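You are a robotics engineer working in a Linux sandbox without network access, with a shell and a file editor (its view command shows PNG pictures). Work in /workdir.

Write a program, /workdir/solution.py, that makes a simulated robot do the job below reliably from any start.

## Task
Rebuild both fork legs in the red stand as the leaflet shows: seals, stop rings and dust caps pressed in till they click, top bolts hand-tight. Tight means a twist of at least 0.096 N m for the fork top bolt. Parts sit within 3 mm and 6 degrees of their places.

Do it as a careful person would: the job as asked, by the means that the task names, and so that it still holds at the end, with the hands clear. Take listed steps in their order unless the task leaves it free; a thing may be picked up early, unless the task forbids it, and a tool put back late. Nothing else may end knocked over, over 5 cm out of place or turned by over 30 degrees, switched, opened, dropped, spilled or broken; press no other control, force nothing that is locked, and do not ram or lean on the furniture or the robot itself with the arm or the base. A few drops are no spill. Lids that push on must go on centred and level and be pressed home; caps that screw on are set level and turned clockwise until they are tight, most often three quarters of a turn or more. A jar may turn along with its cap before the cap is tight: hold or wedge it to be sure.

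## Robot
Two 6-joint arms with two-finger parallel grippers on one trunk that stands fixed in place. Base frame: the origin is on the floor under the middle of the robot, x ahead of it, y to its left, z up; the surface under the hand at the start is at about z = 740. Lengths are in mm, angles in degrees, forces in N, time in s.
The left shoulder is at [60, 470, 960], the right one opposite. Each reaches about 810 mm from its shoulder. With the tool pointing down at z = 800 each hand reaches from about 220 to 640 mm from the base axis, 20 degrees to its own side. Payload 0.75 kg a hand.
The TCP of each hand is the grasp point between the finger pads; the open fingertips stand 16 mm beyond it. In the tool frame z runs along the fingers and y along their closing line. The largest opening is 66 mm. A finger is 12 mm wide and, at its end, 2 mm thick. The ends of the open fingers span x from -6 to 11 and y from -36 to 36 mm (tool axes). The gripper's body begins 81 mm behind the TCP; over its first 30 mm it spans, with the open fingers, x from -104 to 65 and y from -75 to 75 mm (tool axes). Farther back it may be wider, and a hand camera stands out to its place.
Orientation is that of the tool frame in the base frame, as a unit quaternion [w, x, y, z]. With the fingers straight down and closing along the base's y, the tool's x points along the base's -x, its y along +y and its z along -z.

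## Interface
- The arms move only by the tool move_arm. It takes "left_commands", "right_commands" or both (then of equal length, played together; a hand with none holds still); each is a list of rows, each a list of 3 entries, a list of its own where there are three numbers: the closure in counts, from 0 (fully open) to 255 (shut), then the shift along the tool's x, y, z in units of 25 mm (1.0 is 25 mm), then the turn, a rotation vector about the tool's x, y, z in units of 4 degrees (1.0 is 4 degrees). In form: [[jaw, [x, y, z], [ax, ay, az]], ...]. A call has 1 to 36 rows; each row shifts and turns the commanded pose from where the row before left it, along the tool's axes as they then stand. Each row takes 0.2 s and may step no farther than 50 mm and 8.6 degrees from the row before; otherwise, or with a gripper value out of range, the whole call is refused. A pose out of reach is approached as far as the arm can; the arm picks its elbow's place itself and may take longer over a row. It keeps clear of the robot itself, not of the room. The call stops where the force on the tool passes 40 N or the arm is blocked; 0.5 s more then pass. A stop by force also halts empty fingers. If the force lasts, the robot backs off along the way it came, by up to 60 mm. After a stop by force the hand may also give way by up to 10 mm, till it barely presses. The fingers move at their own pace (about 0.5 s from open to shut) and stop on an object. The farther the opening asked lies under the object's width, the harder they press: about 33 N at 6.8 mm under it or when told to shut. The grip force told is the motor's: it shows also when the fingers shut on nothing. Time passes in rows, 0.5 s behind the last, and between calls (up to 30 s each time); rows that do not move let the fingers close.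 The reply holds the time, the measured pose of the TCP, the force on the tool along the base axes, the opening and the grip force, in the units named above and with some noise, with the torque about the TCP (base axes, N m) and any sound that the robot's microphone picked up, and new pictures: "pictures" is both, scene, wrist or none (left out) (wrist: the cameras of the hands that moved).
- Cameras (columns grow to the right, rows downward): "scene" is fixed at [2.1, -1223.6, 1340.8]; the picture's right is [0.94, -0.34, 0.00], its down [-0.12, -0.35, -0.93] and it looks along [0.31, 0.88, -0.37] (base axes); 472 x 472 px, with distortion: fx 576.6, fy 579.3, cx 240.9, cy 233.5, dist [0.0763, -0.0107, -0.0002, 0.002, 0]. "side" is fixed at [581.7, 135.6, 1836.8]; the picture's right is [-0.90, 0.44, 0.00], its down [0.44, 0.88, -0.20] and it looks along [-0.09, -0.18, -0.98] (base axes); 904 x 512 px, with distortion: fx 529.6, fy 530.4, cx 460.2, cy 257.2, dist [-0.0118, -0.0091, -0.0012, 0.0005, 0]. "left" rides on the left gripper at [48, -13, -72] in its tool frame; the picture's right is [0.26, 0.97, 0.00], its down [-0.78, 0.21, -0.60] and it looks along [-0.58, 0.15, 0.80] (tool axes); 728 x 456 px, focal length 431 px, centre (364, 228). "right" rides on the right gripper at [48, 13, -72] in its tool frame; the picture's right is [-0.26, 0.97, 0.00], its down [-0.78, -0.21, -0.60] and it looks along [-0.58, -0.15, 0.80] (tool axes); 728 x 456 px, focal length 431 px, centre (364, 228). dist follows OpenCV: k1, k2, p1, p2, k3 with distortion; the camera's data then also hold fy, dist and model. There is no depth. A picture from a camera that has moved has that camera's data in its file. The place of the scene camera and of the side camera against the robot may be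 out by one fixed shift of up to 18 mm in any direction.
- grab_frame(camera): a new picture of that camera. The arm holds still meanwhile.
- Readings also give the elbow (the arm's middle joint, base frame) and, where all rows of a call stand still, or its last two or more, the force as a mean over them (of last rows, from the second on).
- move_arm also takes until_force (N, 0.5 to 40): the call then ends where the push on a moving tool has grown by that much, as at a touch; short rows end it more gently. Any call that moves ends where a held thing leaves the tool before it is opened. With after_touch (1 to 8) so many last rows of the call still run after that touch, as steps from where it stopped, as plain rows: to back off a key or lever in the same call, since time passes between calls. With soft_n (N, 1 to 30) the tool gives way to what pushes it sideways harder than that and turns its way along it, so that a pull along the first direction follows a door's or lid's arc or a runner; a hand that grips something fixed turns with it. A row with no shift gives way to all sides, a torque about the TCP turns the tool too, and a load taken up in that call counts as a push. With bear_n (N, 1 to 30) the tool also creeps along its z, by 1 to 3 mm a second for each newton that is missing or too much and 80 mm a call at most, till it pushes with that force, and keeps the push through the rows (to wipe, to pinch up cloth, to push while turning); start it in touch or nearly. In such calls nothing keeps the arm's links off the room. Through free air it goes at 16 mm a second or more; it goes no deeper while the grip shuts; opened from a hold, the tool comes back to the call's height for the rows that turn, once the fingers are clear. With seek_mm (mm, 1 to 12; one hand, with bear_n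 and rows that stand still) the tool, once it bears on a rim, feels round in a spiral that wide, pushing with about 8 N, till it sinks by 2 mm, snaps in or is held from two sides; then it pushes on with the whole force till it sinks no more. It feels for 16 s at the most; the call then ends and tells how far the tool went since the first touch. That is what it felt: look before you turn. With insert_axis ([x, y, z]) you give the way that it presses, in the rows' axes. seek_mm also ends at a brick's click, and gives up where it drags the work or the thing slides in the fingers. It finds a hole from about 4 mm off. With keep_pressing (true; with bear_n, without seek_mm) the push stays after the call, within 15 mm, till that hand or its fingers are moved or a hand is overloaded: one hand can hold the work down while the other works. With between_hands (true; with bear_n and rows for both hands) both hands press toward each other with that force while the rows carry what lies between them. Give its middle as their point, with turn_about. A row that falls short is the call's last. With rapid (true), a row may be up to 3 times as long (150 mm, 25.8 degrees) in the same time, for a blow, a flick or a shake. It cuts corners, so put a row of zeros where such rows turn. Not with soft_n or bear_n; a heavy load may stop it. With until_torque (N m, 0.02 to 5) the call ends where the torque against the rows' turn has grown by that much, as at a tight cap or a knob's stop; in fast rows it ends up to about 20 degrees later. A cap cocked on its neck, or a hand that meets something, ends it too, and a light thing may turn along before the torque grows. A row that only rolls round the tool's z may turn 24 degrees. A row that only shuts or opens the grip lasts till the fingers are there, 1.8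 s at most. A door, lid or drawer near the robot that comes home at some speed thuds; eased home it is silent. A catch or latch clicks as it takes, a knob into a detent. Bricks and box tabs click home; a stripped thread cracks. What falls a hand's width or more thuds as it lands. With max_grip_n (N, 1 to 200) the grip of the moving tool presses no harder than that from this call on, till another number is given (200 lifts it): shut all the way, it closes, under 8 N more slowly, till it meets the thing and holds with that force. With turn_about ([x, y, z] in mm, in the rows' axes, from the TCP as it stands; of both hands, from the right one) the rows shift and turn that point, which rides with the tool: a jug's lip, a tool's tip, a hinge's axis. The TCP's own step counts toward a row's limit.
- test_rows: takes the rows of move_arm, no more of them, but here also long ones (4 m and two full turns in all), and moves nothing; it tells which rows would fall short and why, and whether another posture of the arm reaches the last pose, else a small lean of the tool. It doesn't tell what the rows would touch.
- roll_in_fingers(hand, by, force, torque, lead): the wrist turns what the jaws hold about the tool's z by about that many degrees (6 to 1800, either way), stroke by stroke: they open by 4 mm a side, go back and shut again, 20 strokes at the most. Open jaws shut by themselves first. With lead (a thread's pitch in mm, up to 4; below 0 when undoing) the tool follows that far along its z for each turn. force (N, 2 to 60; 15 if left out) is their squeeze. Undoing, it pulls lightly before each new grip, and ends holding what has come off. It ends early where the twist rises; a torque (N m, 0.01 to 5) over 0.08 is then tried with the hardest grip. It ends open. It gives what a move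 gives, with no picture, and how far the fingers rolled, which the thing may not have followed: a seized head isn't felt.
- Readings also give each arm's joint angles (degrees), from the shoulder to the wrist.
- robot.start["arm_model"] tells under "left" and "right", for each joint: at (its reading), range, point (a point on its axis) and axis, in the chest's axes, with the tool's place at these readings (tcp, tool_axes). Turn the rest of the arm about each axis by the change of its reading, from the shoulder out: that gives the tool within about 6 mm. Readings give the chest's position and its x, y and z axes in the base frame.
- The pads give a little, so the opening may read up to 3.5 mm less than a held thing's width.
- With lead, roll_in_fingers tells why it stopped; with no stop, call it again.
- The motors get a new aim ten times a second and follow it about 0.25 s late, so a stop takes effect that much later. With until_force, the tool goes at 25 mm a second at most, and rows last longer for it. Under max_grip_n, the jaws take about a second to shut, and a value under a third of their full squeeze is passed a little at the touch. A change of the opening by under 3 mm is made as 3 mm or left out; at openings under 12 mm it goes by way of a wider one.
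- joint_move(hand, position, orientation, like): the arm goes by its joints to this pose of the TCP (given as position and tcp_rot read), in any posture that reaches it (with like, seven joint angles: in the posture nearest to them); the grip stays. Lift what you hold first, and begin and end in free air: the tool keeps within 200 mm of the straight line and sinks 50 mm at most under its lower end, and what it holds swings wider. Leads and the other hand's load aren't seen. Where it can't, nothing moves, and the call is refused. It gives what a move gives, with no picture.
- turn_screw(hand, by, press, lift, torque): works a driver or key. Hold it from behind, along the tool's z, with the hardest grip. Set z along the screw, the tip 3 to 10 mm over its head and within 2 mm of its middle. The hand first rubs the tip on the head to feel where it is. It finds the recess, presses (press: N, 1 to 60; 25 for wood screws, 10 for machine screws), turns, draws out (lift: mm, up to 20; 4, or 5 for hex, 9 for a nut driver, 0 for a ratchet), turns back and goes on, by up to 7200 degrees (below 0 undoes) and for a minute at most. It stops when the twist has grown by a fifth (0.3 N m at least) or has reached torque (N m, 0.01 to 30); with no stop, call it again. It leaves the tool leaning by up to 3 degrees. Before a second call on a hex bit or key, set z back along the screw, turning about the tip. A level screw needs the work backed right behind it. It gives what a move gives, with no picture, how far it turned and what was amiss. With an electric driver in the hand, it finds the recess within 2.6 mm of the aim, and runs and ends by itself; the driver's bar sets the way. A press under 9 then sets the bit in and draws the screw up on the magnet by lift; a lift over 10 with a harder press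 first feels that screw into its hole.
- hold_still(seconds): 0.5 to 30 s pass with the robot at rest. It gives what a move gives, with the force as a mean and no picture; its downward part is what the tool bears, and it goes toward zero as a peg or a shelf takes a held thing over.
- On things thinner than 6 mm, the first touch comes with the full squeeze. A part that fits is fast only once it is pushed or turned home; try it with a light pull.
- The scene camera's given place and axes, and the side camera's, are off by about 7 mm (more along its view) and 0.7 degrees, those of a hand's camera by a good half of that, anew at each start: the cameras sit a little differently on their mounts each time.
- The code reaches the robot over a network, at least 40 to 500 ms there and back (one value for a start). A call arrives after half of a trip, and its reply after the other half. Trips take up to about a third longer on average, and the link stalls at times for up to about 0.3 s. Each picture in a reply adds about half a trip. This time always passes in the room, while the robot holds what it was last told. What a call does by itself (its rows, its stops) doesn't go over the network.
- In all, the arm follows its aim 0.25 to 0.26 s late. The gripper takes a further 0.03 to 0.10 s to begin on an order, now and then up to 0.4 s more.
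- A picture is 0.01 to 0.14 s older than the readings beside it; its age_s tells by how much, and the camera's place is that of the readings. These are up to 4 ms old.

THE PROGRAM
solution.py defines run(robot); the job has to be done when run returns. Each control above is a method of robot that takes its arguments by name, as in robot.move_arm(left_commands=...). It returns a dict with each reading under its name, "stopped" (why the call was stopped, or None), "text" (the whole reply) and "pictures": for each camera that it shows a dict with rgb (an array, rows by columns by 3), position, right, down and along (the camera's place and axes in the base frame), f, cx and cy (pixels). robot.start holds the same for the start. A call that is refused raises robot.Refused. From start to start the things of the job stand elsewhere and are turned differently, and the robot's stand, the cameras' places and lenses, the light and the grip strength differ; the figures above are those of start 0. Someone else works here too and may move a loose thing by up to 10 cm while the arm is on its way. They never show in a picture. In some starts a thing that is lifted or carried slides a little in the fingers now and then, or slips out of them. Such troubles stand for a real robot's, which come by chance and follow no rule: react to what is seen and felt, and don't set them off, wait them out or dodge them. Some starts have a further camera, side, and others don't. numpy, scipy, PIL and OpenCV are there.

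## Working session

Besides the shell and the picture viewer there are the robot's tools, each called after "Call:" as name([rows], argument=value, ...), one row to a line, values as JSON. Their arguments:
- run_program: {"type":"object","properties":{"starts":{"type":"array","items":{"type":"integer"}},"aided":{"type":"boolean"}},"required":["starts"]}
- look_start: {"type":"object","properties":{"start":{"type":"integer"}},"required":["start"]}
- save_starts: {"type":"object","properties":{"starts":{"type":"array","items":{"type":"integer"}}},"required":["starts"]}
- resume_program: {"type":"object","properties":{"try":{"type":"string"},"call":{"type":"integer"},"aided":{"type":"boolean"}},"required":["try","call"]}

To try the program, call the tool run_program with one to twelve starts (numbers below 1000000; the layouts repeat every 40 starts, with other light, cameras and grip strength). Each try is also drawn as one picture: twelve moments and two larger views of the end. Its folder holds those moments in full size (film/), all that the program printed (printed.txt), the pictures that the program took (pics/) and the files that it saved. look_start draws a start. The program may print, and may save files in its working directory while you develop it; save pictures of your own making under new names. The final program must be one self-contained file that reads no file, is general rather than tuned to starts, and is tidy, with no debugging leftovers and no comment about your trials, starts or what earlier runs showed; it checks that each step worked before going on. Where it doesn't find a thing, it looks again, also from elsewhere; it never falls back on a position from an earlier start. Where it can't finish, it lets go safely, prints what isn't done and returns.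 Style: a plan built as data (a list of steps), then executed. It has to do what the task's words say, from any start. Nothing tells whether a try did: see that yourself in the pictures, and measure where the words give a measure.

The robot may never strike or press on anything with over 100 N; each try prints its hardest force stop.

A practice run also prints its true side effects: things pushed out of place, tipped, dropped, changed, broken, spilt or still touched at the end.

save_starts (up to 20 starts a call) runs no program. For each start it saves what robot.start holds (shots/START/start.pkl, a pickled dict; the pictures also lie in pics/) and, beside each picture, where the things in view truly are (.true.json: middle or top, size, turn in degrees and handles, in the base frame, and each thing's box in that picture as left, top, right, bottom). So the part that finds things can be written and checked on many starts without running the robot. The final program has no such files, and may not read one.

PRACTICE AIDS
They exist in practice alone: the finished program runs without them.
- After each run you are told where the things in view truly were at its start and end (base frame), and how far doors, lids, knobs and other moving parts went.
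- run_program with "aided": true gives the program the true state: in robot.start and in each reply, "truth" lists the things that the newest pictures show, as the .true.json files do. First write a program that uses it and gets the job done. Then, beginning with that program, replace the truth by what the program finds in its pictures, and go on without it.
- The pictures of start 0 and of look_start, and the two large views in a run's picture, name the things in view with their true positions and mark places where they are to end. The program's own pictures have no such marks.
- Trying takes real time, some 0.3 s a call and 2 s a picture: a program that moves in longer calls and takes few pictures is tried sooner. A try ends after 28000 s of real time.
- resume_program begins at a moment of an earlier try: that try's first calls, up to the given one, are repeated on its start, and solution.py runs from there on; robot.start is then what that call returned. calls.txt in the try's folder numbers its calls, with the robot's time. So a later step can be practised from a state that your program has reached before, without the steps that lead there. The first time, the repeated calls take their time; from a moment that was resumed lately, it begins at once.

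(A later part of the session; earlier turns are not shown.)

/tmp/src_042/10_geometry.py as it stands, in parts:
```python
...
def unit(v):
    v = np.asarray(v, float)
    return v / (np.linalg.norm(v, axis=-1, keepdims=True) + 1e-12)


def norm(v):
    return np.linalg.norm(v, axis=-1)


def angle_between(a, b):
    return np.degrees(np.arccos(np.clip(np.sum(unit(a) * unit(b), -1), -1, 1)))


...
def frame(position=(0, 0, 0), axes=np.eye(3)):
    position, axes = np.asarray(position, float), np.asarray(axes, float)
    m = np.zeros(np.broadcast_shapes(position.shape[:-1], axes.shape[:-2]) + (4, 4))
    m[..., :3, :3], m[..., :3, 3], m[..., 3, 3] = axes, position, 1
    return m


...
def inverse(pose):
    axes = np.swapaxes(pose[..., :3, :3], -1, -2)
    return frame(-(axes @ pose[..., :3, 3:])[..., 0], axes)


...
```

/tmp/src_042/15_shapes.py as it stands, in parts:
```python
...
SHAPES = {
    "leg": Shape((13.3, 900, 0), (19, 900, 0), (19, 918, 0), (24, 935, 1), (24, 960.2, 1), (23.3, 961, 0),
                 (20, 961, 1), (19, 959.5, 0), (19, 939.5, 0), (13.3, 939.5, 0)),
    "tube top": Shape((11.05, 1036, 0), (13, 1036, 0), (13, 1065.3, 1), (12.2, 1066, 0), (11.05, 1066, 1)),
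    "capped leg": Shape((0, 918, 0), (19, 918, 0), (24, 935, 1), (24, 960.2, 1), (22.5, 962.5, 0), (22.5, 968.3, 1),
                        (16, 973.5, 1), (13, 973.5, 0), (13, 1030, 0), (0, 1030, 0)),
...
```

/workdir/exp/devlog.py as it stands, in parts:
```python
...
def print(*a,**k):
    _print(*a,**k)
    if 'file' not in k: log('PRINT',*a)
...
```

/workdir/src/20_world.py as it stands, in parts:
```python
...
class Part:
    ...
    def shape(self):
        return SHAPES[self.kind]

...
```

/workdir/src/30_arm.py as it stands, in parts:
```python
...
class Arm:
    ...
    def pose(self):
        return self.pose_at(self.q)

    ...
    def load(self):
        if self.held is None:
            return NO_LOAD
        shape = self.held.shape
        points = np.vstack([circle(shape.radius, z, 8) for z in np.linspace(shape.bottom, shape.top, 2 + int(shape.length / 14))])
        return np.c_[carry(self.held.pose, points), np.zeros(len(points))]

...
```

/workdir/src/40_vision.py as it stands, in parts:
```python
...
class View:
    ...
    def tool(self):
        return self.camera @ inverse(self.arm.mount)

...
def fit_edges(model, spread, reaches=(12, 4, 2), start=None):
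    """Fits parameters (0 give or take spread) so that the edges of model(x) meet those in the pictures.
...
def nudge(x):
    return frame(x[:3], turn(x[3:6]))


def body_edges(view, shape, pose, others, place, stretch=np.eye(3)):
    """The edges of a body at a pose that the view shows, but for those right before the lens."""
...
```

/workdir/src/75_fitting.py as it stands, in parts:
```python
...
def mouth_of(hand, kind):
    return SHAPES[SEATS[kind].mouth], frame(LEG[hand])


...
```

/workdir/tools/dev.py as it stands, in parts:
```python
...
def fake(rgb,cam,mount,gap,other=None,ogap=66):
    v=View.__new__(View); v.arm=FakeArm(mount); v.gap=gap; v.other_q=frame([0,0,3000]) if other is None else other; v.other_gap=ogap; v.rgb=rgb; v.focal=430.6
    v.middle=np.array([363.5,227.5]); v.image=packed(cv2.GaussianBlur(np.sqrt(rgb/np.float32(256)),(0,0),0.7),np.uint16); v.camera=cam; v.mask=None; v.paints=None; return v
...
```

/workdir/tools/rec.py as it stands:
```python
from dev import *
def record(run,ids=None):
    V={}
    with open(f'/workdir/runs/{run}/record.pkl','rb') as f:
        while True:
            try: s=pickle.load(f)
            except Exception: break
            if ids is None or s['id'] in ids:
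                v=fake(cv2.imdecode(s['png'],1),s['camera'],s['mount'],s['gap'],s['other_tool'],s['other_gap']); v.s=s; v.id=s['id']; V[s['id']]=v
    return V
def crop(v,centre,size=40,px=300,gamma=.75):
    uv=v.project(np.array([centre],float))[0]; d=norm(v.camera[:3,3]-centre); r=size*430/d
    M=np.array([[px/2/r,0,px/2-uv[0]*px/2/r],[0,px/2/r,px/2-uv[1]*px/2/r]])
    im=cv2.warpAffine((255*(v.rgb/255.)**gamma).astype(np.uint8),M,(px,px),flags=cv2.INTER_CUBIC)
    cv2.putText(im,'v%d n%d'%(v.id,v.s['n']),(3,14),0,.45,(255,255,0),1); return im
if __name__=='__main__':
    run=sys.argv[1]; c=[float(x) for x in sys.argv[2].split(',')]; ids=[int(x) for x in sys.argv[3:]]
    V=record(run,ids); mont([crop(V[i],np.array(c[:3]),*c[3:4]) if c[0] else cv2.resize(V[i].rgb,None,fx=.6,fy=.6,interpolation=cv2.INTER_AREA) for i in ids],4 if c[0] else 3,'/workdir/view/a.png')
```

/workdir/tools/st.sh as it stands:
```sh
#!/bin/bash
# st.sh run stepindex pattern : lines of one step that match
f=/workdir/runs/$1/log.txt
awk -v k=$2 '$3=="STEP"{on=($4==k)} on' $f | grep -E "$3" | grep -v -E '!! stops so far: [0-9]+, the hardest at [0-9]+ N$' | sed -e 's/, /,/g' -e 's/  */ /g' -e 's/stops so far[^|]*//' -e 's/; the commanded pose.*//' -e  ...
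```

View /workdir/view/a.png

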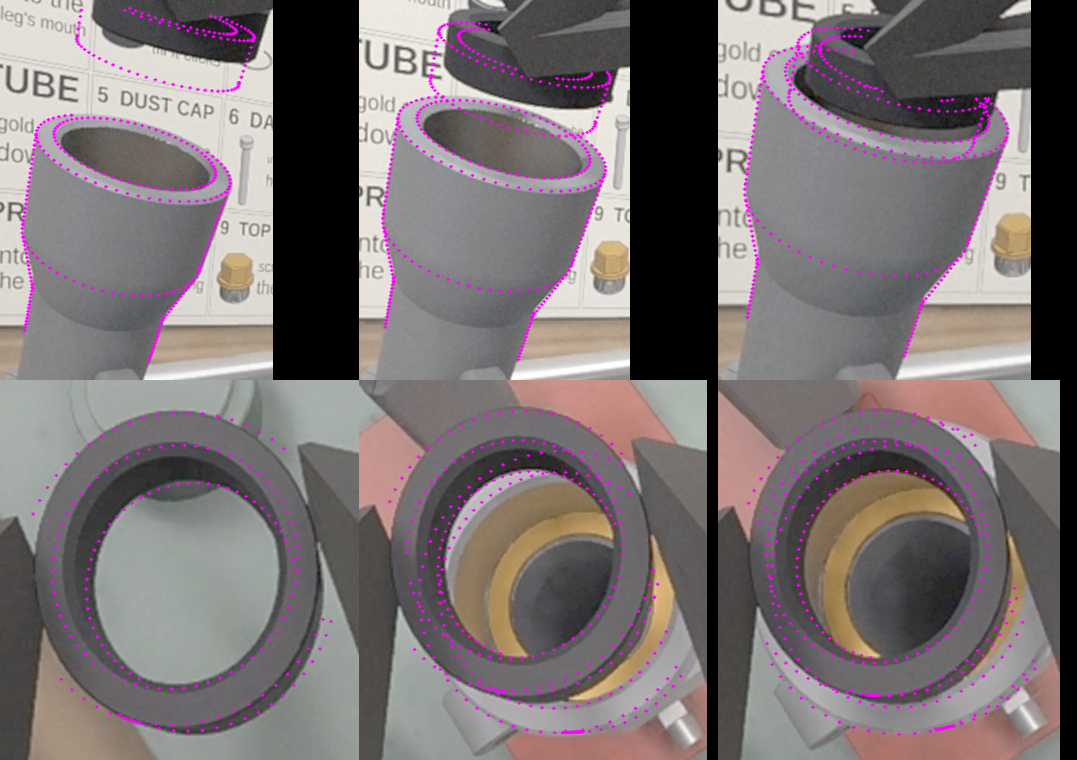

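```bash
cd /workdir/tools; cat > /tmp/v3.py <<'EOF'
import sys; sys.path.insert(0,'/workdir/tools')
from rec import *
import glob,collections
def pairs(run,kind):
    S=collections.defaultdict(list)
    with open(f'/workdir/runs/{run}/record.pkl','rb') as f:
        while True:
            try: s=pickle.load(f)
            except Exception: break
            S[s['n']].append(s)
    for n,ss in S.items():
        if len(ss)==2 and ss[0]['held'] and ss[0]['held'][0]==kind: yield ss
def mk(s):
    v=fake(cv2.imdecode(s['png'],1),s['camera'],s['mount'],s['gap'],s['other_tool'],s['other_gap']); v.s=s; v.id=s['id']; v.arm.base=np.zeros(3); return v
def true_of(s,kind,place):
    T=[(np.array(t['centre'])-s['kit'],t) for t in s['truth'] if kind in t['name'].split()]
    if not T: return None,None
    c,t=min(T,key=lambda t:norm(t[0]-place)); return (c,t) if norm(c-place)<20 else (None,None)
def fit_oval(views,shape,pose,held,others,s0=(0,0)):
    across=unit(held[1,:3]*[1,1,0]); along=np.cross(Z,across); pivot=frame(pose[:3,3]); local=inverse(pivot)@pose
    def st(y): return np.eye(3)+(y[6]+s0[0])/shape.radius/2*np.outer(across,across)+(y[7]+s0[1])/shape.radius/2*np.outer(along,along)
    def model(x):
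        for v in views:
            ahead=inverse(v.camera)@pivot; body=pivot@nudge(x)@local
            e=body_edges(v,shape,body,others,None,st(x)); e.points=e.points@np.linalg.inv(st(x))
            e.place=lambda y,ahead=ahead: ahead@nudge(y)@local@frame(np.zeros(3),st(y)); yield e
    x,share,count=fit_edges(model,[1.5,1.5,1.5,3,3,.01,2,1.5],(14,8,4,2,2))
    return pivot@nudge(x)@local,x[6:]+s0,share
if __name__=='__main__':
  kind=sys.argv[1]
  for run in sorted(glob.glob('/workdir/runs/044*')):
    run=run.split('/')[-1]; last=-99
    for ss in pairs(run,kind):
        first=ss[0]['n']-last>9; last=ss[0]['n']
        if first: k=0
        k+=1
        if k!=2: continue
        V=[mk(s) for s in ss]; held=ss[0]['held'][1]; pose=V[0].tool@held; c,t=true_of(ss[0],kind,pose[:3,3]); mouth=mouth_of(ss[0]['hand'],kind)
        if c is None: continue
        p,sc,share=fit_oval(V,SHAPES[kind],frame(c,pose[:3,:3]),held,[mouth],(V[0].gap-2*SHAPES[kind].radius+1,0))
        h=inverse(V[0].tool)@p
        print(run[4:],ss[0]['n'],'gap %.1f'%V[0].gap,'was',(pose[:3,3]-c).round(1),'fit',(p[:3,3]-c).round(1),'tilt %.0f/%d'%(angle_between(p[:3,2],Z),t['tilt']),'across %.1f along %.1f'%tuple(sc+2*SHAPES[kind].radius),'share %.2f'%share,'in tool',h[:3,3].round(1))
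EOF
cp /tmp/v3.py oval.py; export OMP_NUM_THREADS=1; timeout 280 python3 oval.py seal > /tmp/o1 & timeout 280 python3 oval.py cap > /tmp/o2; wait; cat /tmp/o1; echo; head -24 /tmp/o2
```

```text
start12 128 gap 32.2 was [-0.6  0.6 -1.4] fit [-0.5  0.   0.2] tilt 2/3 across 32.9 along 37.4 share 0.72 in tool [-3.4 -0.3 15.2]
start12 363 gap 31.9 was [0.1 1.2 0.7] fit [-0.4  0.1  0.7] tilt 2/2 across 31.9 along 36.4 share 0.70 in tool [ 7.1  0.2 13.4]
start12 465 gap 32.2 was [-0.4 -0.8 -2.4] fit [-0.8  0.   0.7] tilt 2/3 across 32.7 along 37.2 share 0.77 in tool [-3.4  0.3 14.5]
start19 112 gap 31.9 was [ 3.7  0.4 -2.4] fit [ 0.7 -0.1 -0.4] tilt 2/1 across 32.2 along 36.6 share 0.66 in tool [10.9  0.2 14.8]
start19 523 gap 32.3 was [-0.5  1.4 -5.8] fit [-0.2 -0.3 -0.3] tilt 3/4 across 32.5 along 36.6 share 0.83 in tool [-3.   0.  14.5]
start28 127 gap 32.3 was [ 0.5  1.3 -2.9] fit [-0.2  0.6 -0. ] tilt 2/3 across 32.5 along 36.8 share 0.76 in tool [-3.6 -0.1 14.3]
start28 534 gap 30.8 was [ 1.3 -0.  -1.2] fit [ 0.5 -0.5 -0.3] tilt 2/2 across 30.9 along 36.5 share 0.79 in tool [-2.7 -0.  14. ]
start29 131 gap 32.2 was [ 0.7 -1.2 -1.2] fit [ 0.2 -0.8  0.1] tilt 2/2 across 32.4 along 36.6 share 0.91 in tool [-3.2  0.  14. ]
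start29 516 gap 32.0 was [-0.9  0.2  0. ] fit [ 0.4  0.7 -0.3] tilt 2/2 across 32.3 along 36.3 share 0.78 in tool [ 9.8  0.2 14.7]
start4 185 gap 30.5 was [ 0.5 -1.  -3.3] fit [-0.2 -0.8  0.2] tilt 1/2 across 30.9 along 36.0 share 0.79 in tool [-2.6  0.  14.5]
start4 538 gap 32.0 was [ 1.2  0.1 -4.7] fit [ 0.8  1.1 -0.1] tilt 3/4 across 32.7 along 37.1 share 0.78 in tool [-2.9  0.  14.5]
start6 116 gap 32.3 was [ 0.9 -0.4 -1.6] fit [ 0.4 -0.3 -0.6] tilt 1/1 across 33.3 along 37.7 share 0.80 in tool [-4.4  0.2 16.8]
start6 379 gap 32.0 was [ 0.1 -0.2 -0.7] fit [-0.1  0.   0.1] tilt 2/3 across 32.8 along 37.7 share 0.76 in tool [-3.4 -0.3 16.5]
start6 419 gap 32.3 was [ 0.   1.5 -1.1] fit [-0.1  0.4  0.4] tilt 3/2 across 32.4 along 36.5 share 0.81 in tool [-3.  -0.  14.1]

start12 614 gap 42.0 was [-0.4  0.4 -1.2] fit [-0.4  0.4 -0.9] tilt 1/1 across 42.7 along 45.6 share 0.75 in tool [-2.3  0.2 12.3]
start12 678 gap 44.2 was [-0.9  0.5  1.3] fit [-0.6  0.2  0.5] tilt 0/1 across 45.3 along 45.2 share 0.84 in tool [-0.5  0.1 12.7]
start19 330 gap 42.0 was [-0.3  0.1 -0.1] fit [-0.2 -0.   0. ] tilt 1/1 across 43.0 along 45.7 share 0.73 in tool [-2.1  0.1 12. ]
start19 383 gap 44.2 was [-0.3 -0.1  1.3] fit [-0.4 -0.5  0.1] tilt 0/0 across 45.4 along 45.6 share 0.69 in tool [-1.6  0.1 12.8]
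start4 756 gap 40.1 was [ 1.6 -1.4  0.8] fit [-0.4 -0.4  0.4] tilt 3/1 across 42.6 along 47.2 share 0.56 in tool [10.9 -0.6 13.4]
start6 231 gap 41.6 was [-0.3 -0.7  0. ] fit [-0.  -1.  -0.2] tilt 0/1 across 43.4 along 46.3 share 0.70 in tool [-2.3  0.3 13.9]
```

```bash
cd /workdir; for s in 19:10 6:1 28:1 29:10 4:10; do echo == $s; W=150 tools/st.sh 044_start${s%:*} ${s#*:} 'refit.*\) seal.*TRUE \[46|> tamp|PRINT|!!|> search|push|> take|< enter' | sed -e 's/refit.*TRUE/TRUE/' -e 's/\^.*//' -e 's/right leg,oil seal pressed till it clicks//' -e 's/left leg,oil seal pressed till it clicks//' | uniq | awk '{ if ($2=="push") print $1,$2,$3,$4,"..",$(NF-3),$(NF-2); else print}' | tr '\n' ';' | sed 's/  */ /g'; echo; done
```

```text
== 19:10
504 > take right seal@[311.1,-174.2,754.6];531 < enter -> True;535 TRUE [465,-60,952] tilt 32;535 > tamp right seal@[465.1,-60.1,952.3];554 TRUE [465,-60,952] tilt 27;554 PRINT : the seal has not gone into its place;554 > take right seal@[465.5,-60,952.1];558 TRUE [465,-60,952] tilt 27;560 TRUE [465,-60,952] tilt 27;567 !! stopped in row 6 (right hand): the held thing left the tool;568 PRINT : the seal is no longer in the right hand;573 TRUE [465,-60,953] tilt 29;573 > tamp right seal@[464.2,-59.7,967.7];593 TRUE [465,-60,952] tilt 25;593 > take right driver@[334.7,0.8,780.4];617 push [5,5,4] z964 .. [5,5,4] z964;619 push [9,12,11] z961 .. [9,12,11] z961;620 < enter -> False;631 push [3,2,6] z962.8 .. [3,2,6] z962.8;633 push [4,6,12] z962.6 .. [4,6,12] z962.6;634 < enter -> False;644 push [5,8,9] z962.9 .. [5,8,9] z962.9;646 push [10,14,17] z962.7 .. [10,14,17] z962.7;647 < enter -> False;659 PRINT : the seal does not click;663 TRUE [465,-60,950] tilt 7;663 > tamp right seal@[465.9,-58.3,954.8];674 TRUE [465,-60,950] tilt 6;674 > take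 right driver@[334.7,-1.5,782.2];701 < enter -> True;707 !! heard: snap;708 push [5,8,9] z954.3 .. [2,9,25] z952.3;
== 6:1
99 > take left seal@[291.9,97.9,754.4];130 < enter -> True;134 TRUE [465,60,948] tilt 0;134 > take left driver@[335,0,779];154 < enter -> True;161 !! heard: snap;162 push [2,-1,7] z954 .. [-2,-1,23] z952.8;
== 28:1
108 > take right seal@[296.2,-352.2,755];134 < enter -> True;138 TRUE [465,-60,960] tilt 14;138 > tamp right seal@[465,-59.7,959.6];153 TRUE [465,-60,948] tilt 0;153 PRINT : the seal has not gone into its place;153 > take right seal@[465.8,-59.7,962.4];155 TRUE [465,-60,948] tilt 0;158 TRUE [465,-60,948] tilt 0;160 TRUE [465,-60,948] tilt 0;172 PRINT : the seal is no longer in the right hand;174 TRUE [465,-60,948] tilt 0;174 > take right driver@[335,0,779];195 < enter -> True;201 !! heard: snap;202 push [7,5,7] z954.6 .. [-1,-1,20] z952.9;
== 29:10
499 > take left seal@[451.2,175.1,754.6];561 < enter -> False;577 < enter -> False;594 < enter -> False;604 < enter -> False;606 PRINT : the left arm cannot go straight to its goal;620 < enter -> True;625 TRUE [465,60,961] tilt 11;625 > tamp left seal@[465.6,59.6,960.6];641 TRUE [465,60,960] tilt 10;641 PRINT : the seal has not gone into its place;641 > take left seal@[465.4,59.6,959.9];643 TRUE [465,60,960] tilt 10;645 TRUE [465,60,960] tilt 10;652 !! stopped in row 5 (left hand): the held thing left the tool;653 PRINT : the seal is no longer in the left hand;655 TRUE [465,59,960] tilt 10;655 > take left driver@[335.7,0.8,781.5];680 < enter -> True;686 !! heard: snap;687 push [7,-6,7] z954.3 .. [1,5,19] z952;
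== 4:10
519 > take left seal@[450,232.2,754.7];551 < enter -> True;555 TRUE [465,59,948] tilt 0;555 > tamp left seal@[465.2,59.6,957.3];570 TRUE [465,59,948] tilt 0;570 PRINT : the seal has not gone into its place;570 > take left seal@[465.2,59.8,956.5];572 TRUE [465,59,948] tilt 0;574 TRUE [465,59,948] tilt 0;579 !! stopped in row 6 (left hand): the held thing left the tool;580 PRINT : the seal is no longer in the left hand;582 TRUE [464,60,948] tilt 0;582 > take left driver@[335.8,0.2,781.1];605 push [1,0,3] z956.5 .. [1,0,3] z956.5;606 < enter -> False;624 push [6,-6,3] z960.5 .. [6,-6,3] z960.5;626 push [8,-10,7] z960.8 .. [8,-10,7] z960.8;627 < enter -> False;638 push [-2,2,4] z955.3 .. [-2,2,4] z955.3;639 < enter -> True;644 !! heard: snap;645 push [5,-4,7] z954 .. [5,-10,20] z952.7;
```

```bash
cd /workdir; for s in 19:4 12:13 6:4; do echo == $s; W=150 tools/st.sh 044_start${s%:*} ${s#*:} 'gauge ->|dip|set_gap|refit.*\) cap|> tamp|PRINT|!!|> search|push|> take|< enter|press_cap' | grep -v "TRUE \[[0-9]*,[-0-9]*,7" | sed -e 's/refit (v[^(]*(cap@/fit /' -e 's/held \[.*\^\(.*\) tip/\1 tip/' -e 's/ held \[.*//' -e 's/< gauge -> True//' | uniq | head -44; done
```

```text
== 19:4
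311  > take left cap@[500.4,311.1,758.1]^[-0.8,-0]
320  set_gap left 46.50 gap 46.6 force 0.1
321  !! stopped in row 3 (left hand): the held thing left the tool
322  !! stopped in row 3 (left hand): the held thing left the tool
322  set_gap left 41.50 gap 42.2 force 3.5
328   [0.1,-1.1] tip [466.4,61.5,1091.8] TRUE [467,62,1101] tilt 2
330   [0,-1.1] tip [466.7,63.2,1072] TRUE [467,63,1080] tilt 1
336   [-0.1,-0.7] tip [463.9,60.6,1071.4] TRUE [464,61,1080] tilt 1
337  dip 5.12 point [464.3,60.3,1068.9] gap 42/3.1 F [0,0,0]
338  dip 2.87 point [465.1,60.4,1065.9] gap 42/2.6 F [-3,1,-4]
339   [0.6,-1.1] tip [465.1,60.2,1065.5] TRUE [466,60,1074] tilt 1
339  < enter -> True
340  set_gap left 56 gap 56.1 force 0.1
343  fit [466.6,62,1071.4]^[13.3,3.3,55.6] 0.67) TRUE [467,60,1069] tilt 12
343  fit [465,58.4,1067.8]^[11.2,1.1,56.2] 0.60) TRUE [467,60,1069] tilt 12
343  fit [466.5,61.6,1071.4]^[13.4,4.3,55.6] 0.66) TRUE [467,60,1069] tilt 12
343  > tamp left cap@[466.6,62,1071.4]^[13.3,3.3,55.6]
358  dip 4.00 point [461.4,63.7,1089] gap 29.9/0 F [-5,9,-5]
359  dip 4.00 point [461.5,62.9,1084.7] gap 29.9/0.1 F [-1,3,-3]
360  dip 4.00 point [462,62.3,1081.9] gap 29.9/0 F [4,-4,0]
361  dip 5.15 point [462.5,60.8,1077.4] gap 29.9/0.3 F [-6,11,-5]
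362  dip 4.69 point [462.7,60,1076.9] gap 30.4/0.9 F [4,-3,3]
363  dip 8.14 point [463.2,59.6,1076.4] gap 30.6/0.8 F [1,-2,4]
366  fit [466.5,59.7,1068.7]^[10.5,-2.9,56.2] 0.82) TRUE [466,60,1069] tilt 11
366  fit [466.5,59.7,1068.7]^[10.5,-2.9,56.3] 0.83) TRUE [466,60,1069] tilt 11
366  PRINT left leg,dust cap over the tube and pressed home: the cap has not gone into its place
366  > take left cap@[466.5,59.7,1068.7]^[10.5,-2.9,56.3]
369  fit [466,58.9,1068.7]^[10.5,-2.1,56.3] 0.77) TRUE [466,60,1069] tilt 11
371  fit [466,58.8,1069.1]^[10.6,-1.8,56.3] 0.76) TRUE [466,60,1069] tilt 11
375  set_gap left 46.50 gap 47.1 force 0
376  set_gap left 41.50 gap 44.2 force 13.1
381   [-0.1,-0.1] tip [464.6,60,1092.4] TRUE [465,60,1101] tilt 0
383   [0.8,1] tip [465.5,59.7,1073.7] TRUE [466,60,1082] tilt 0
388   [0.4,0.5] tip [464.2,60.2,1070.6] TRUE [465,61,1079] tilt 1
389  dip 4.34 point [464.3,60.1,1068.5] gap 44.2/12.9 F [0,-1,0]
390  dip 2.53 point [464.2,60.1,1066.7] gap 44.2/13 F [-2,2,-2]
391   [0.8,0] tip [464.3,60.2,1066.7] TRUE [465,60,1075] tilt 1
391  < enter -> True
392  set_gap left 56 gap 56.1 force 0
395  fit [464.8,61,1077.2]^[-10.6,-2.6,56.3] 0.45) TRUE far
395  fit [465.3,61.8,1074.9]^[2.8,8.7,56.6] 0.45) TRUE far
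395  fit [465.4,62,1077.3]^[-3.7,-10.6,56.2] 0.47) TRUE far
397  fit [464.6,60.1,965.1]^[-0.7,0.3] 0.83) TRUE [465,60,965] tilt 0
405  set_gap left 29.50 gap 29.9 force 0.1
== 12:13
591  > take left cap@[446.9,169,758.4]^[-0.5,0.2]
604  set_gap left 46.50 gap 47 force 0.1
605  set_gap left 41.50 gap 42 force 3.1
612   [0.2,0.1] tip [465.4,61.4,1094.4] TRUE [466,61,1103] tilt 1
614   [0.5,-0.1] tip [465.5,59.4,1069.3] TRUE [466,59,1079] tilt 1
621   [0.3,0.2] tip [464.8,60.1,1073.3] TRUE [466,60,1082] tilt 1
628   [0.3,0.8] tip [463.8,60.9,1074.8] TRUE [465,61,1084] tilt 1
629  dip 8.45 point [465.3,61,1066.2] gap 42/3 F [8,-7,4]
630   [0.8,0.2] tip [465.3,60.8,1066.2] TRUE [466,61,1075] tilt 1
630  < enter -> True
631  set_gap left 56 gap 55.9 force 0.2
635  fit [468.8,62,1070.9]^[18.8,11.4,52.9] 0.82) TRUE [468,62,1070] tilt 23
635  fit [468.5,62.1,1070.8]^[19.2,9,53.2] 0.77) TRUE [468,62,1070] tilt 23
635  fit [466.1,61.8,1070.8]^[12.1,9.8,55.1] 0.70) TRUE [468,62,1070] tilt 23
635  > tamp left cap@[468.8,62,1070.9]^[18.8,11.4,52.9]
646  dip 4.00 point [460.8,61.5,1092.2] gap 30/0 F [-1,-1,-2]
647  dip 5.18 point [461.1,60.7,1086.4] gap 30/0.2 F [-3,1,-3]
648  dip 4.00 point [461.2,60,1083.7] gap 30/0 F [-5,3,-4]
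649  dip 5.25 point [461.8,59.1,1079.7] gap 30/0.1 F [-2,2,-2]
650  dip 5.26 point [462.2,58.6,1079.5] gap 30/0.4 F [-3,3,-1]
655  fit [468.9,61.9,1074.6]^[21.3,11.3,52] 0.90) TRUE [469,62,1069] tilt 26
655  fit [467.3,62.1,1073.1]^[12.3,12.7,54.5] 0.68) TRUE [469,62,1069] tilt 26
655  fit [469.6,63.1,1071.8]^[11.7,11,55] 0.67) TRUE [469,62,1069] tilt 26
655  PRINT left leg,dust cap over the tube and pressed home: the cap has not gone into its place
655  > take left cap@[468.9,61.9,1074.6]^[21.3,11.3,52]
659  fit [467.8,61.3,1069.7]^[22.5,11.4,51.4] 0.77) TRUE [469,62,1069] tilt 26
661  fit [467.9,61.2,1069.7]^[22.5,11.4,51.4] 0.77) TRUE [469,62,1069] tilt 26
663  fit [468,61.5,1070.2]^[22.5,11.7,51.4] 0.74) TRUE [469,62,1069] tilt 26
666  set_gap left 46.50 gap 47 force 0.1
667  set_gap left 41.50 gap 44.2 force 14.3
676   [-0.1,-0.4] tip [466.5,60.4,1091.8] TRUE [467,61,1100] tilt 1
678   [-0.2,-0.1] tip [462.1,60.1,1073] TRUE [463,60,1081] tilt 1
685   [-0.9,-0.8] tip [463.2,58.6,1077.5] TRUE [464,59,1086] tilt 1
692   [-1,-1.8] tip [464.2,60.7,1076.1] TRUE [465,61,1084] tilt 2
699   [-0.6,-1.6] tip [463.4,59.4,1074.9] TRUE [464,60,1083] tilt 2
706   [-0.5,-1.6] tip [464.9,59.9,1072.9] TRUE [465,60,1081] tilt 2
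713   [-0.6,-2.3] tip [464.2,60.2,1073.3] TRUE [465,60,1081] tilt 3
714  dip 7.01 point [463.6,58.1,1067.3] gap 44.2/13.9 F [-3,3,-3]
715  dip 1.33 point [463.2,56.3,1069.4] gap 44.2/13.6 F [-7,14,-7]
716  dip 3.38 point [463,55,1071.5] gap 44.2/13.6 F [-9,14,-7]
717   [-0.4,-2.2] tip [462.8,54.9,1072.1] TRUE [463,55,1080] tilt 3
717  < enter -> False
719   [-0.2,-2] tip [460.8,52.7,1091.8] TRUE [461,52,1099] tilt 2
721   [-0.5,0.6] tip [465.8,57.3,1078.5] TRUE [466,57,1086] tilt 0
== 6:4
211  > take left cap@[312.1,353.2,757.6]^[-0.2,0]
221  set_gap left 46.50 gap 46.5 force 0.2
222  set_gap left 41.50 gap 41.6 force 3.6
229   [0.6,-0.7] tip [466.2,61.5,1091.1] TRUE [466,62,1100] tilt 1
231   [0.7,-0.2] tip [465.6,59.6,1065.8] TRUE [466,60,1074] tilt 1
238   [0.2,0.1] tip [463.9,61.1,1075.4] TRUE [464,62,1084] tilt 1
239  dip 9.14 point [465.7,60.4,1068.7] gap 41.6/3.8 F [3,-1,2]
240  dip 2.73 point [465.4,60.3,1067.6] gap 41.6/3.9 F [-5,3,-4]
241  dip 1.63 point [465.5,60.6,1067.2] gap 41.6/4.5 F [10,-6,5]
242   [0.5,-1.2] tip [466,60.7,1066.6] TRUE [466,61,1075] tilt 1
242  < enter -> False
244   [-0.7,-0.5] tip [466.2,62.5,1092.8] TRUE [466,63,1099] tilt 1
246   [1.4,-0.9] tip [464.9,60.4,1068.7] TRUE [465,61,1077] tilt 1
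251   [1.2,-0.3] tip [464.5,60.2,1071.5] TRUE [465,60,1080] tilt 1
252  dip 5.24 point [465,60,1069.6] gap 41.6/4.1 F [-15,10,-10]
253  dip 3.63 point [464.5,59.5,1069.1] gap 41.6/3.8 F [-6,4,-3]
254  dip 3.13 point [465,59.2,1067.6] gap 41.6/3.4 F [5,-4,1]
255   [0.5,1.5] tip [465.5,58.8,1066.9] TRUE [465,59,1076] tilt 1
255  < enter -> False
257   [-0.2,0.9] tip [466.1,60,1092.3] TRUE [466,60,1099] tilt 1
259   [1.3,-2] tip [465.7,60.2,1070.6] TRUE [466,60,1079] tilt 2
266   [1.9,-1.2] tip [463.7,60.7,1073.4] TRUE [464,61,1082] tilt 2
267  dip 7.11 point [463.6,61.2,1072.6] gap 41.6/4.2 F [-15,10,-9]
268  dip 4 point [464.2,61.4,1069.1] gap 41.6/4.4 F [-3,3,-4]
269  dip 3.13 point [464.5,61.2,1066.6] gap 41.6/4 F [14,-9,6]
270   [2.4,-2.7] tip [464.5,61.2,1066.6] TRUE [465,61,1074] tilt 3
270  < enter -> False
272   [0.3,-0.9] tip [464.8,60.6,1089.6] TRUE [465,61,1096] tilt 3
274   [2.1,-1.8] tip [464.1,60.1,1067.5] TRUE [465,60,1076] tilt 2
281   [1.7,-1.6] tip [464.1,61.3,1069.4] TRUE [465,61,1078] tilt 2
282  dip 3.13 point [464.4,60.4,1065.2] gap 41.6/4.1 F [21,-13,12]
283   [1.4,-1.2] tip [464.5,60.5,1065.7] TRUE [465,61,1074] tilt 1
283  < enter -> True
284  set_gap left 56 gap 55.8 force 0
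291  fit [464.9,60.5,1066.9]^[2.4,0.7] 0.66) TRUE [465,61,1065] tilt 5
291  fit [465.8,56.8,1066]^[0.8,7.2,56.8] 0.66) TRUE [465,61,1065] tilt 5
291  fit [465.7,60.1,1066.7]^[-0.2,1] 0.68) TRUE [465,61,1065] tilt 5
291  > tamp left cap@[465.7,60.1,1066.7]^[-0.2,1]
297  dip 4.00 point [463.7,60.8,1075.7] gap 29.7/0 F [6,-7,1]
298  dip 4.00 point [463.3,60.2,1071.1] gap 29.7/0 F [2,-4,1]
299  dip 4.00 point [464.1,59.6,1065.3] gap 29.7/0.2 F [2,0,-1]
300  dip 4.00 point [464.4,58.9,1060.5] gap 29.7/0.1 F [3,-2,-2]
301  dip 4.00 point [463.8,59,1056.9] gap 29.7/0 F [-3,4,-2]
304  fit [466.7,59.8,1066.8]^[28.9,0,49.4] 0.43) TRUE far
```

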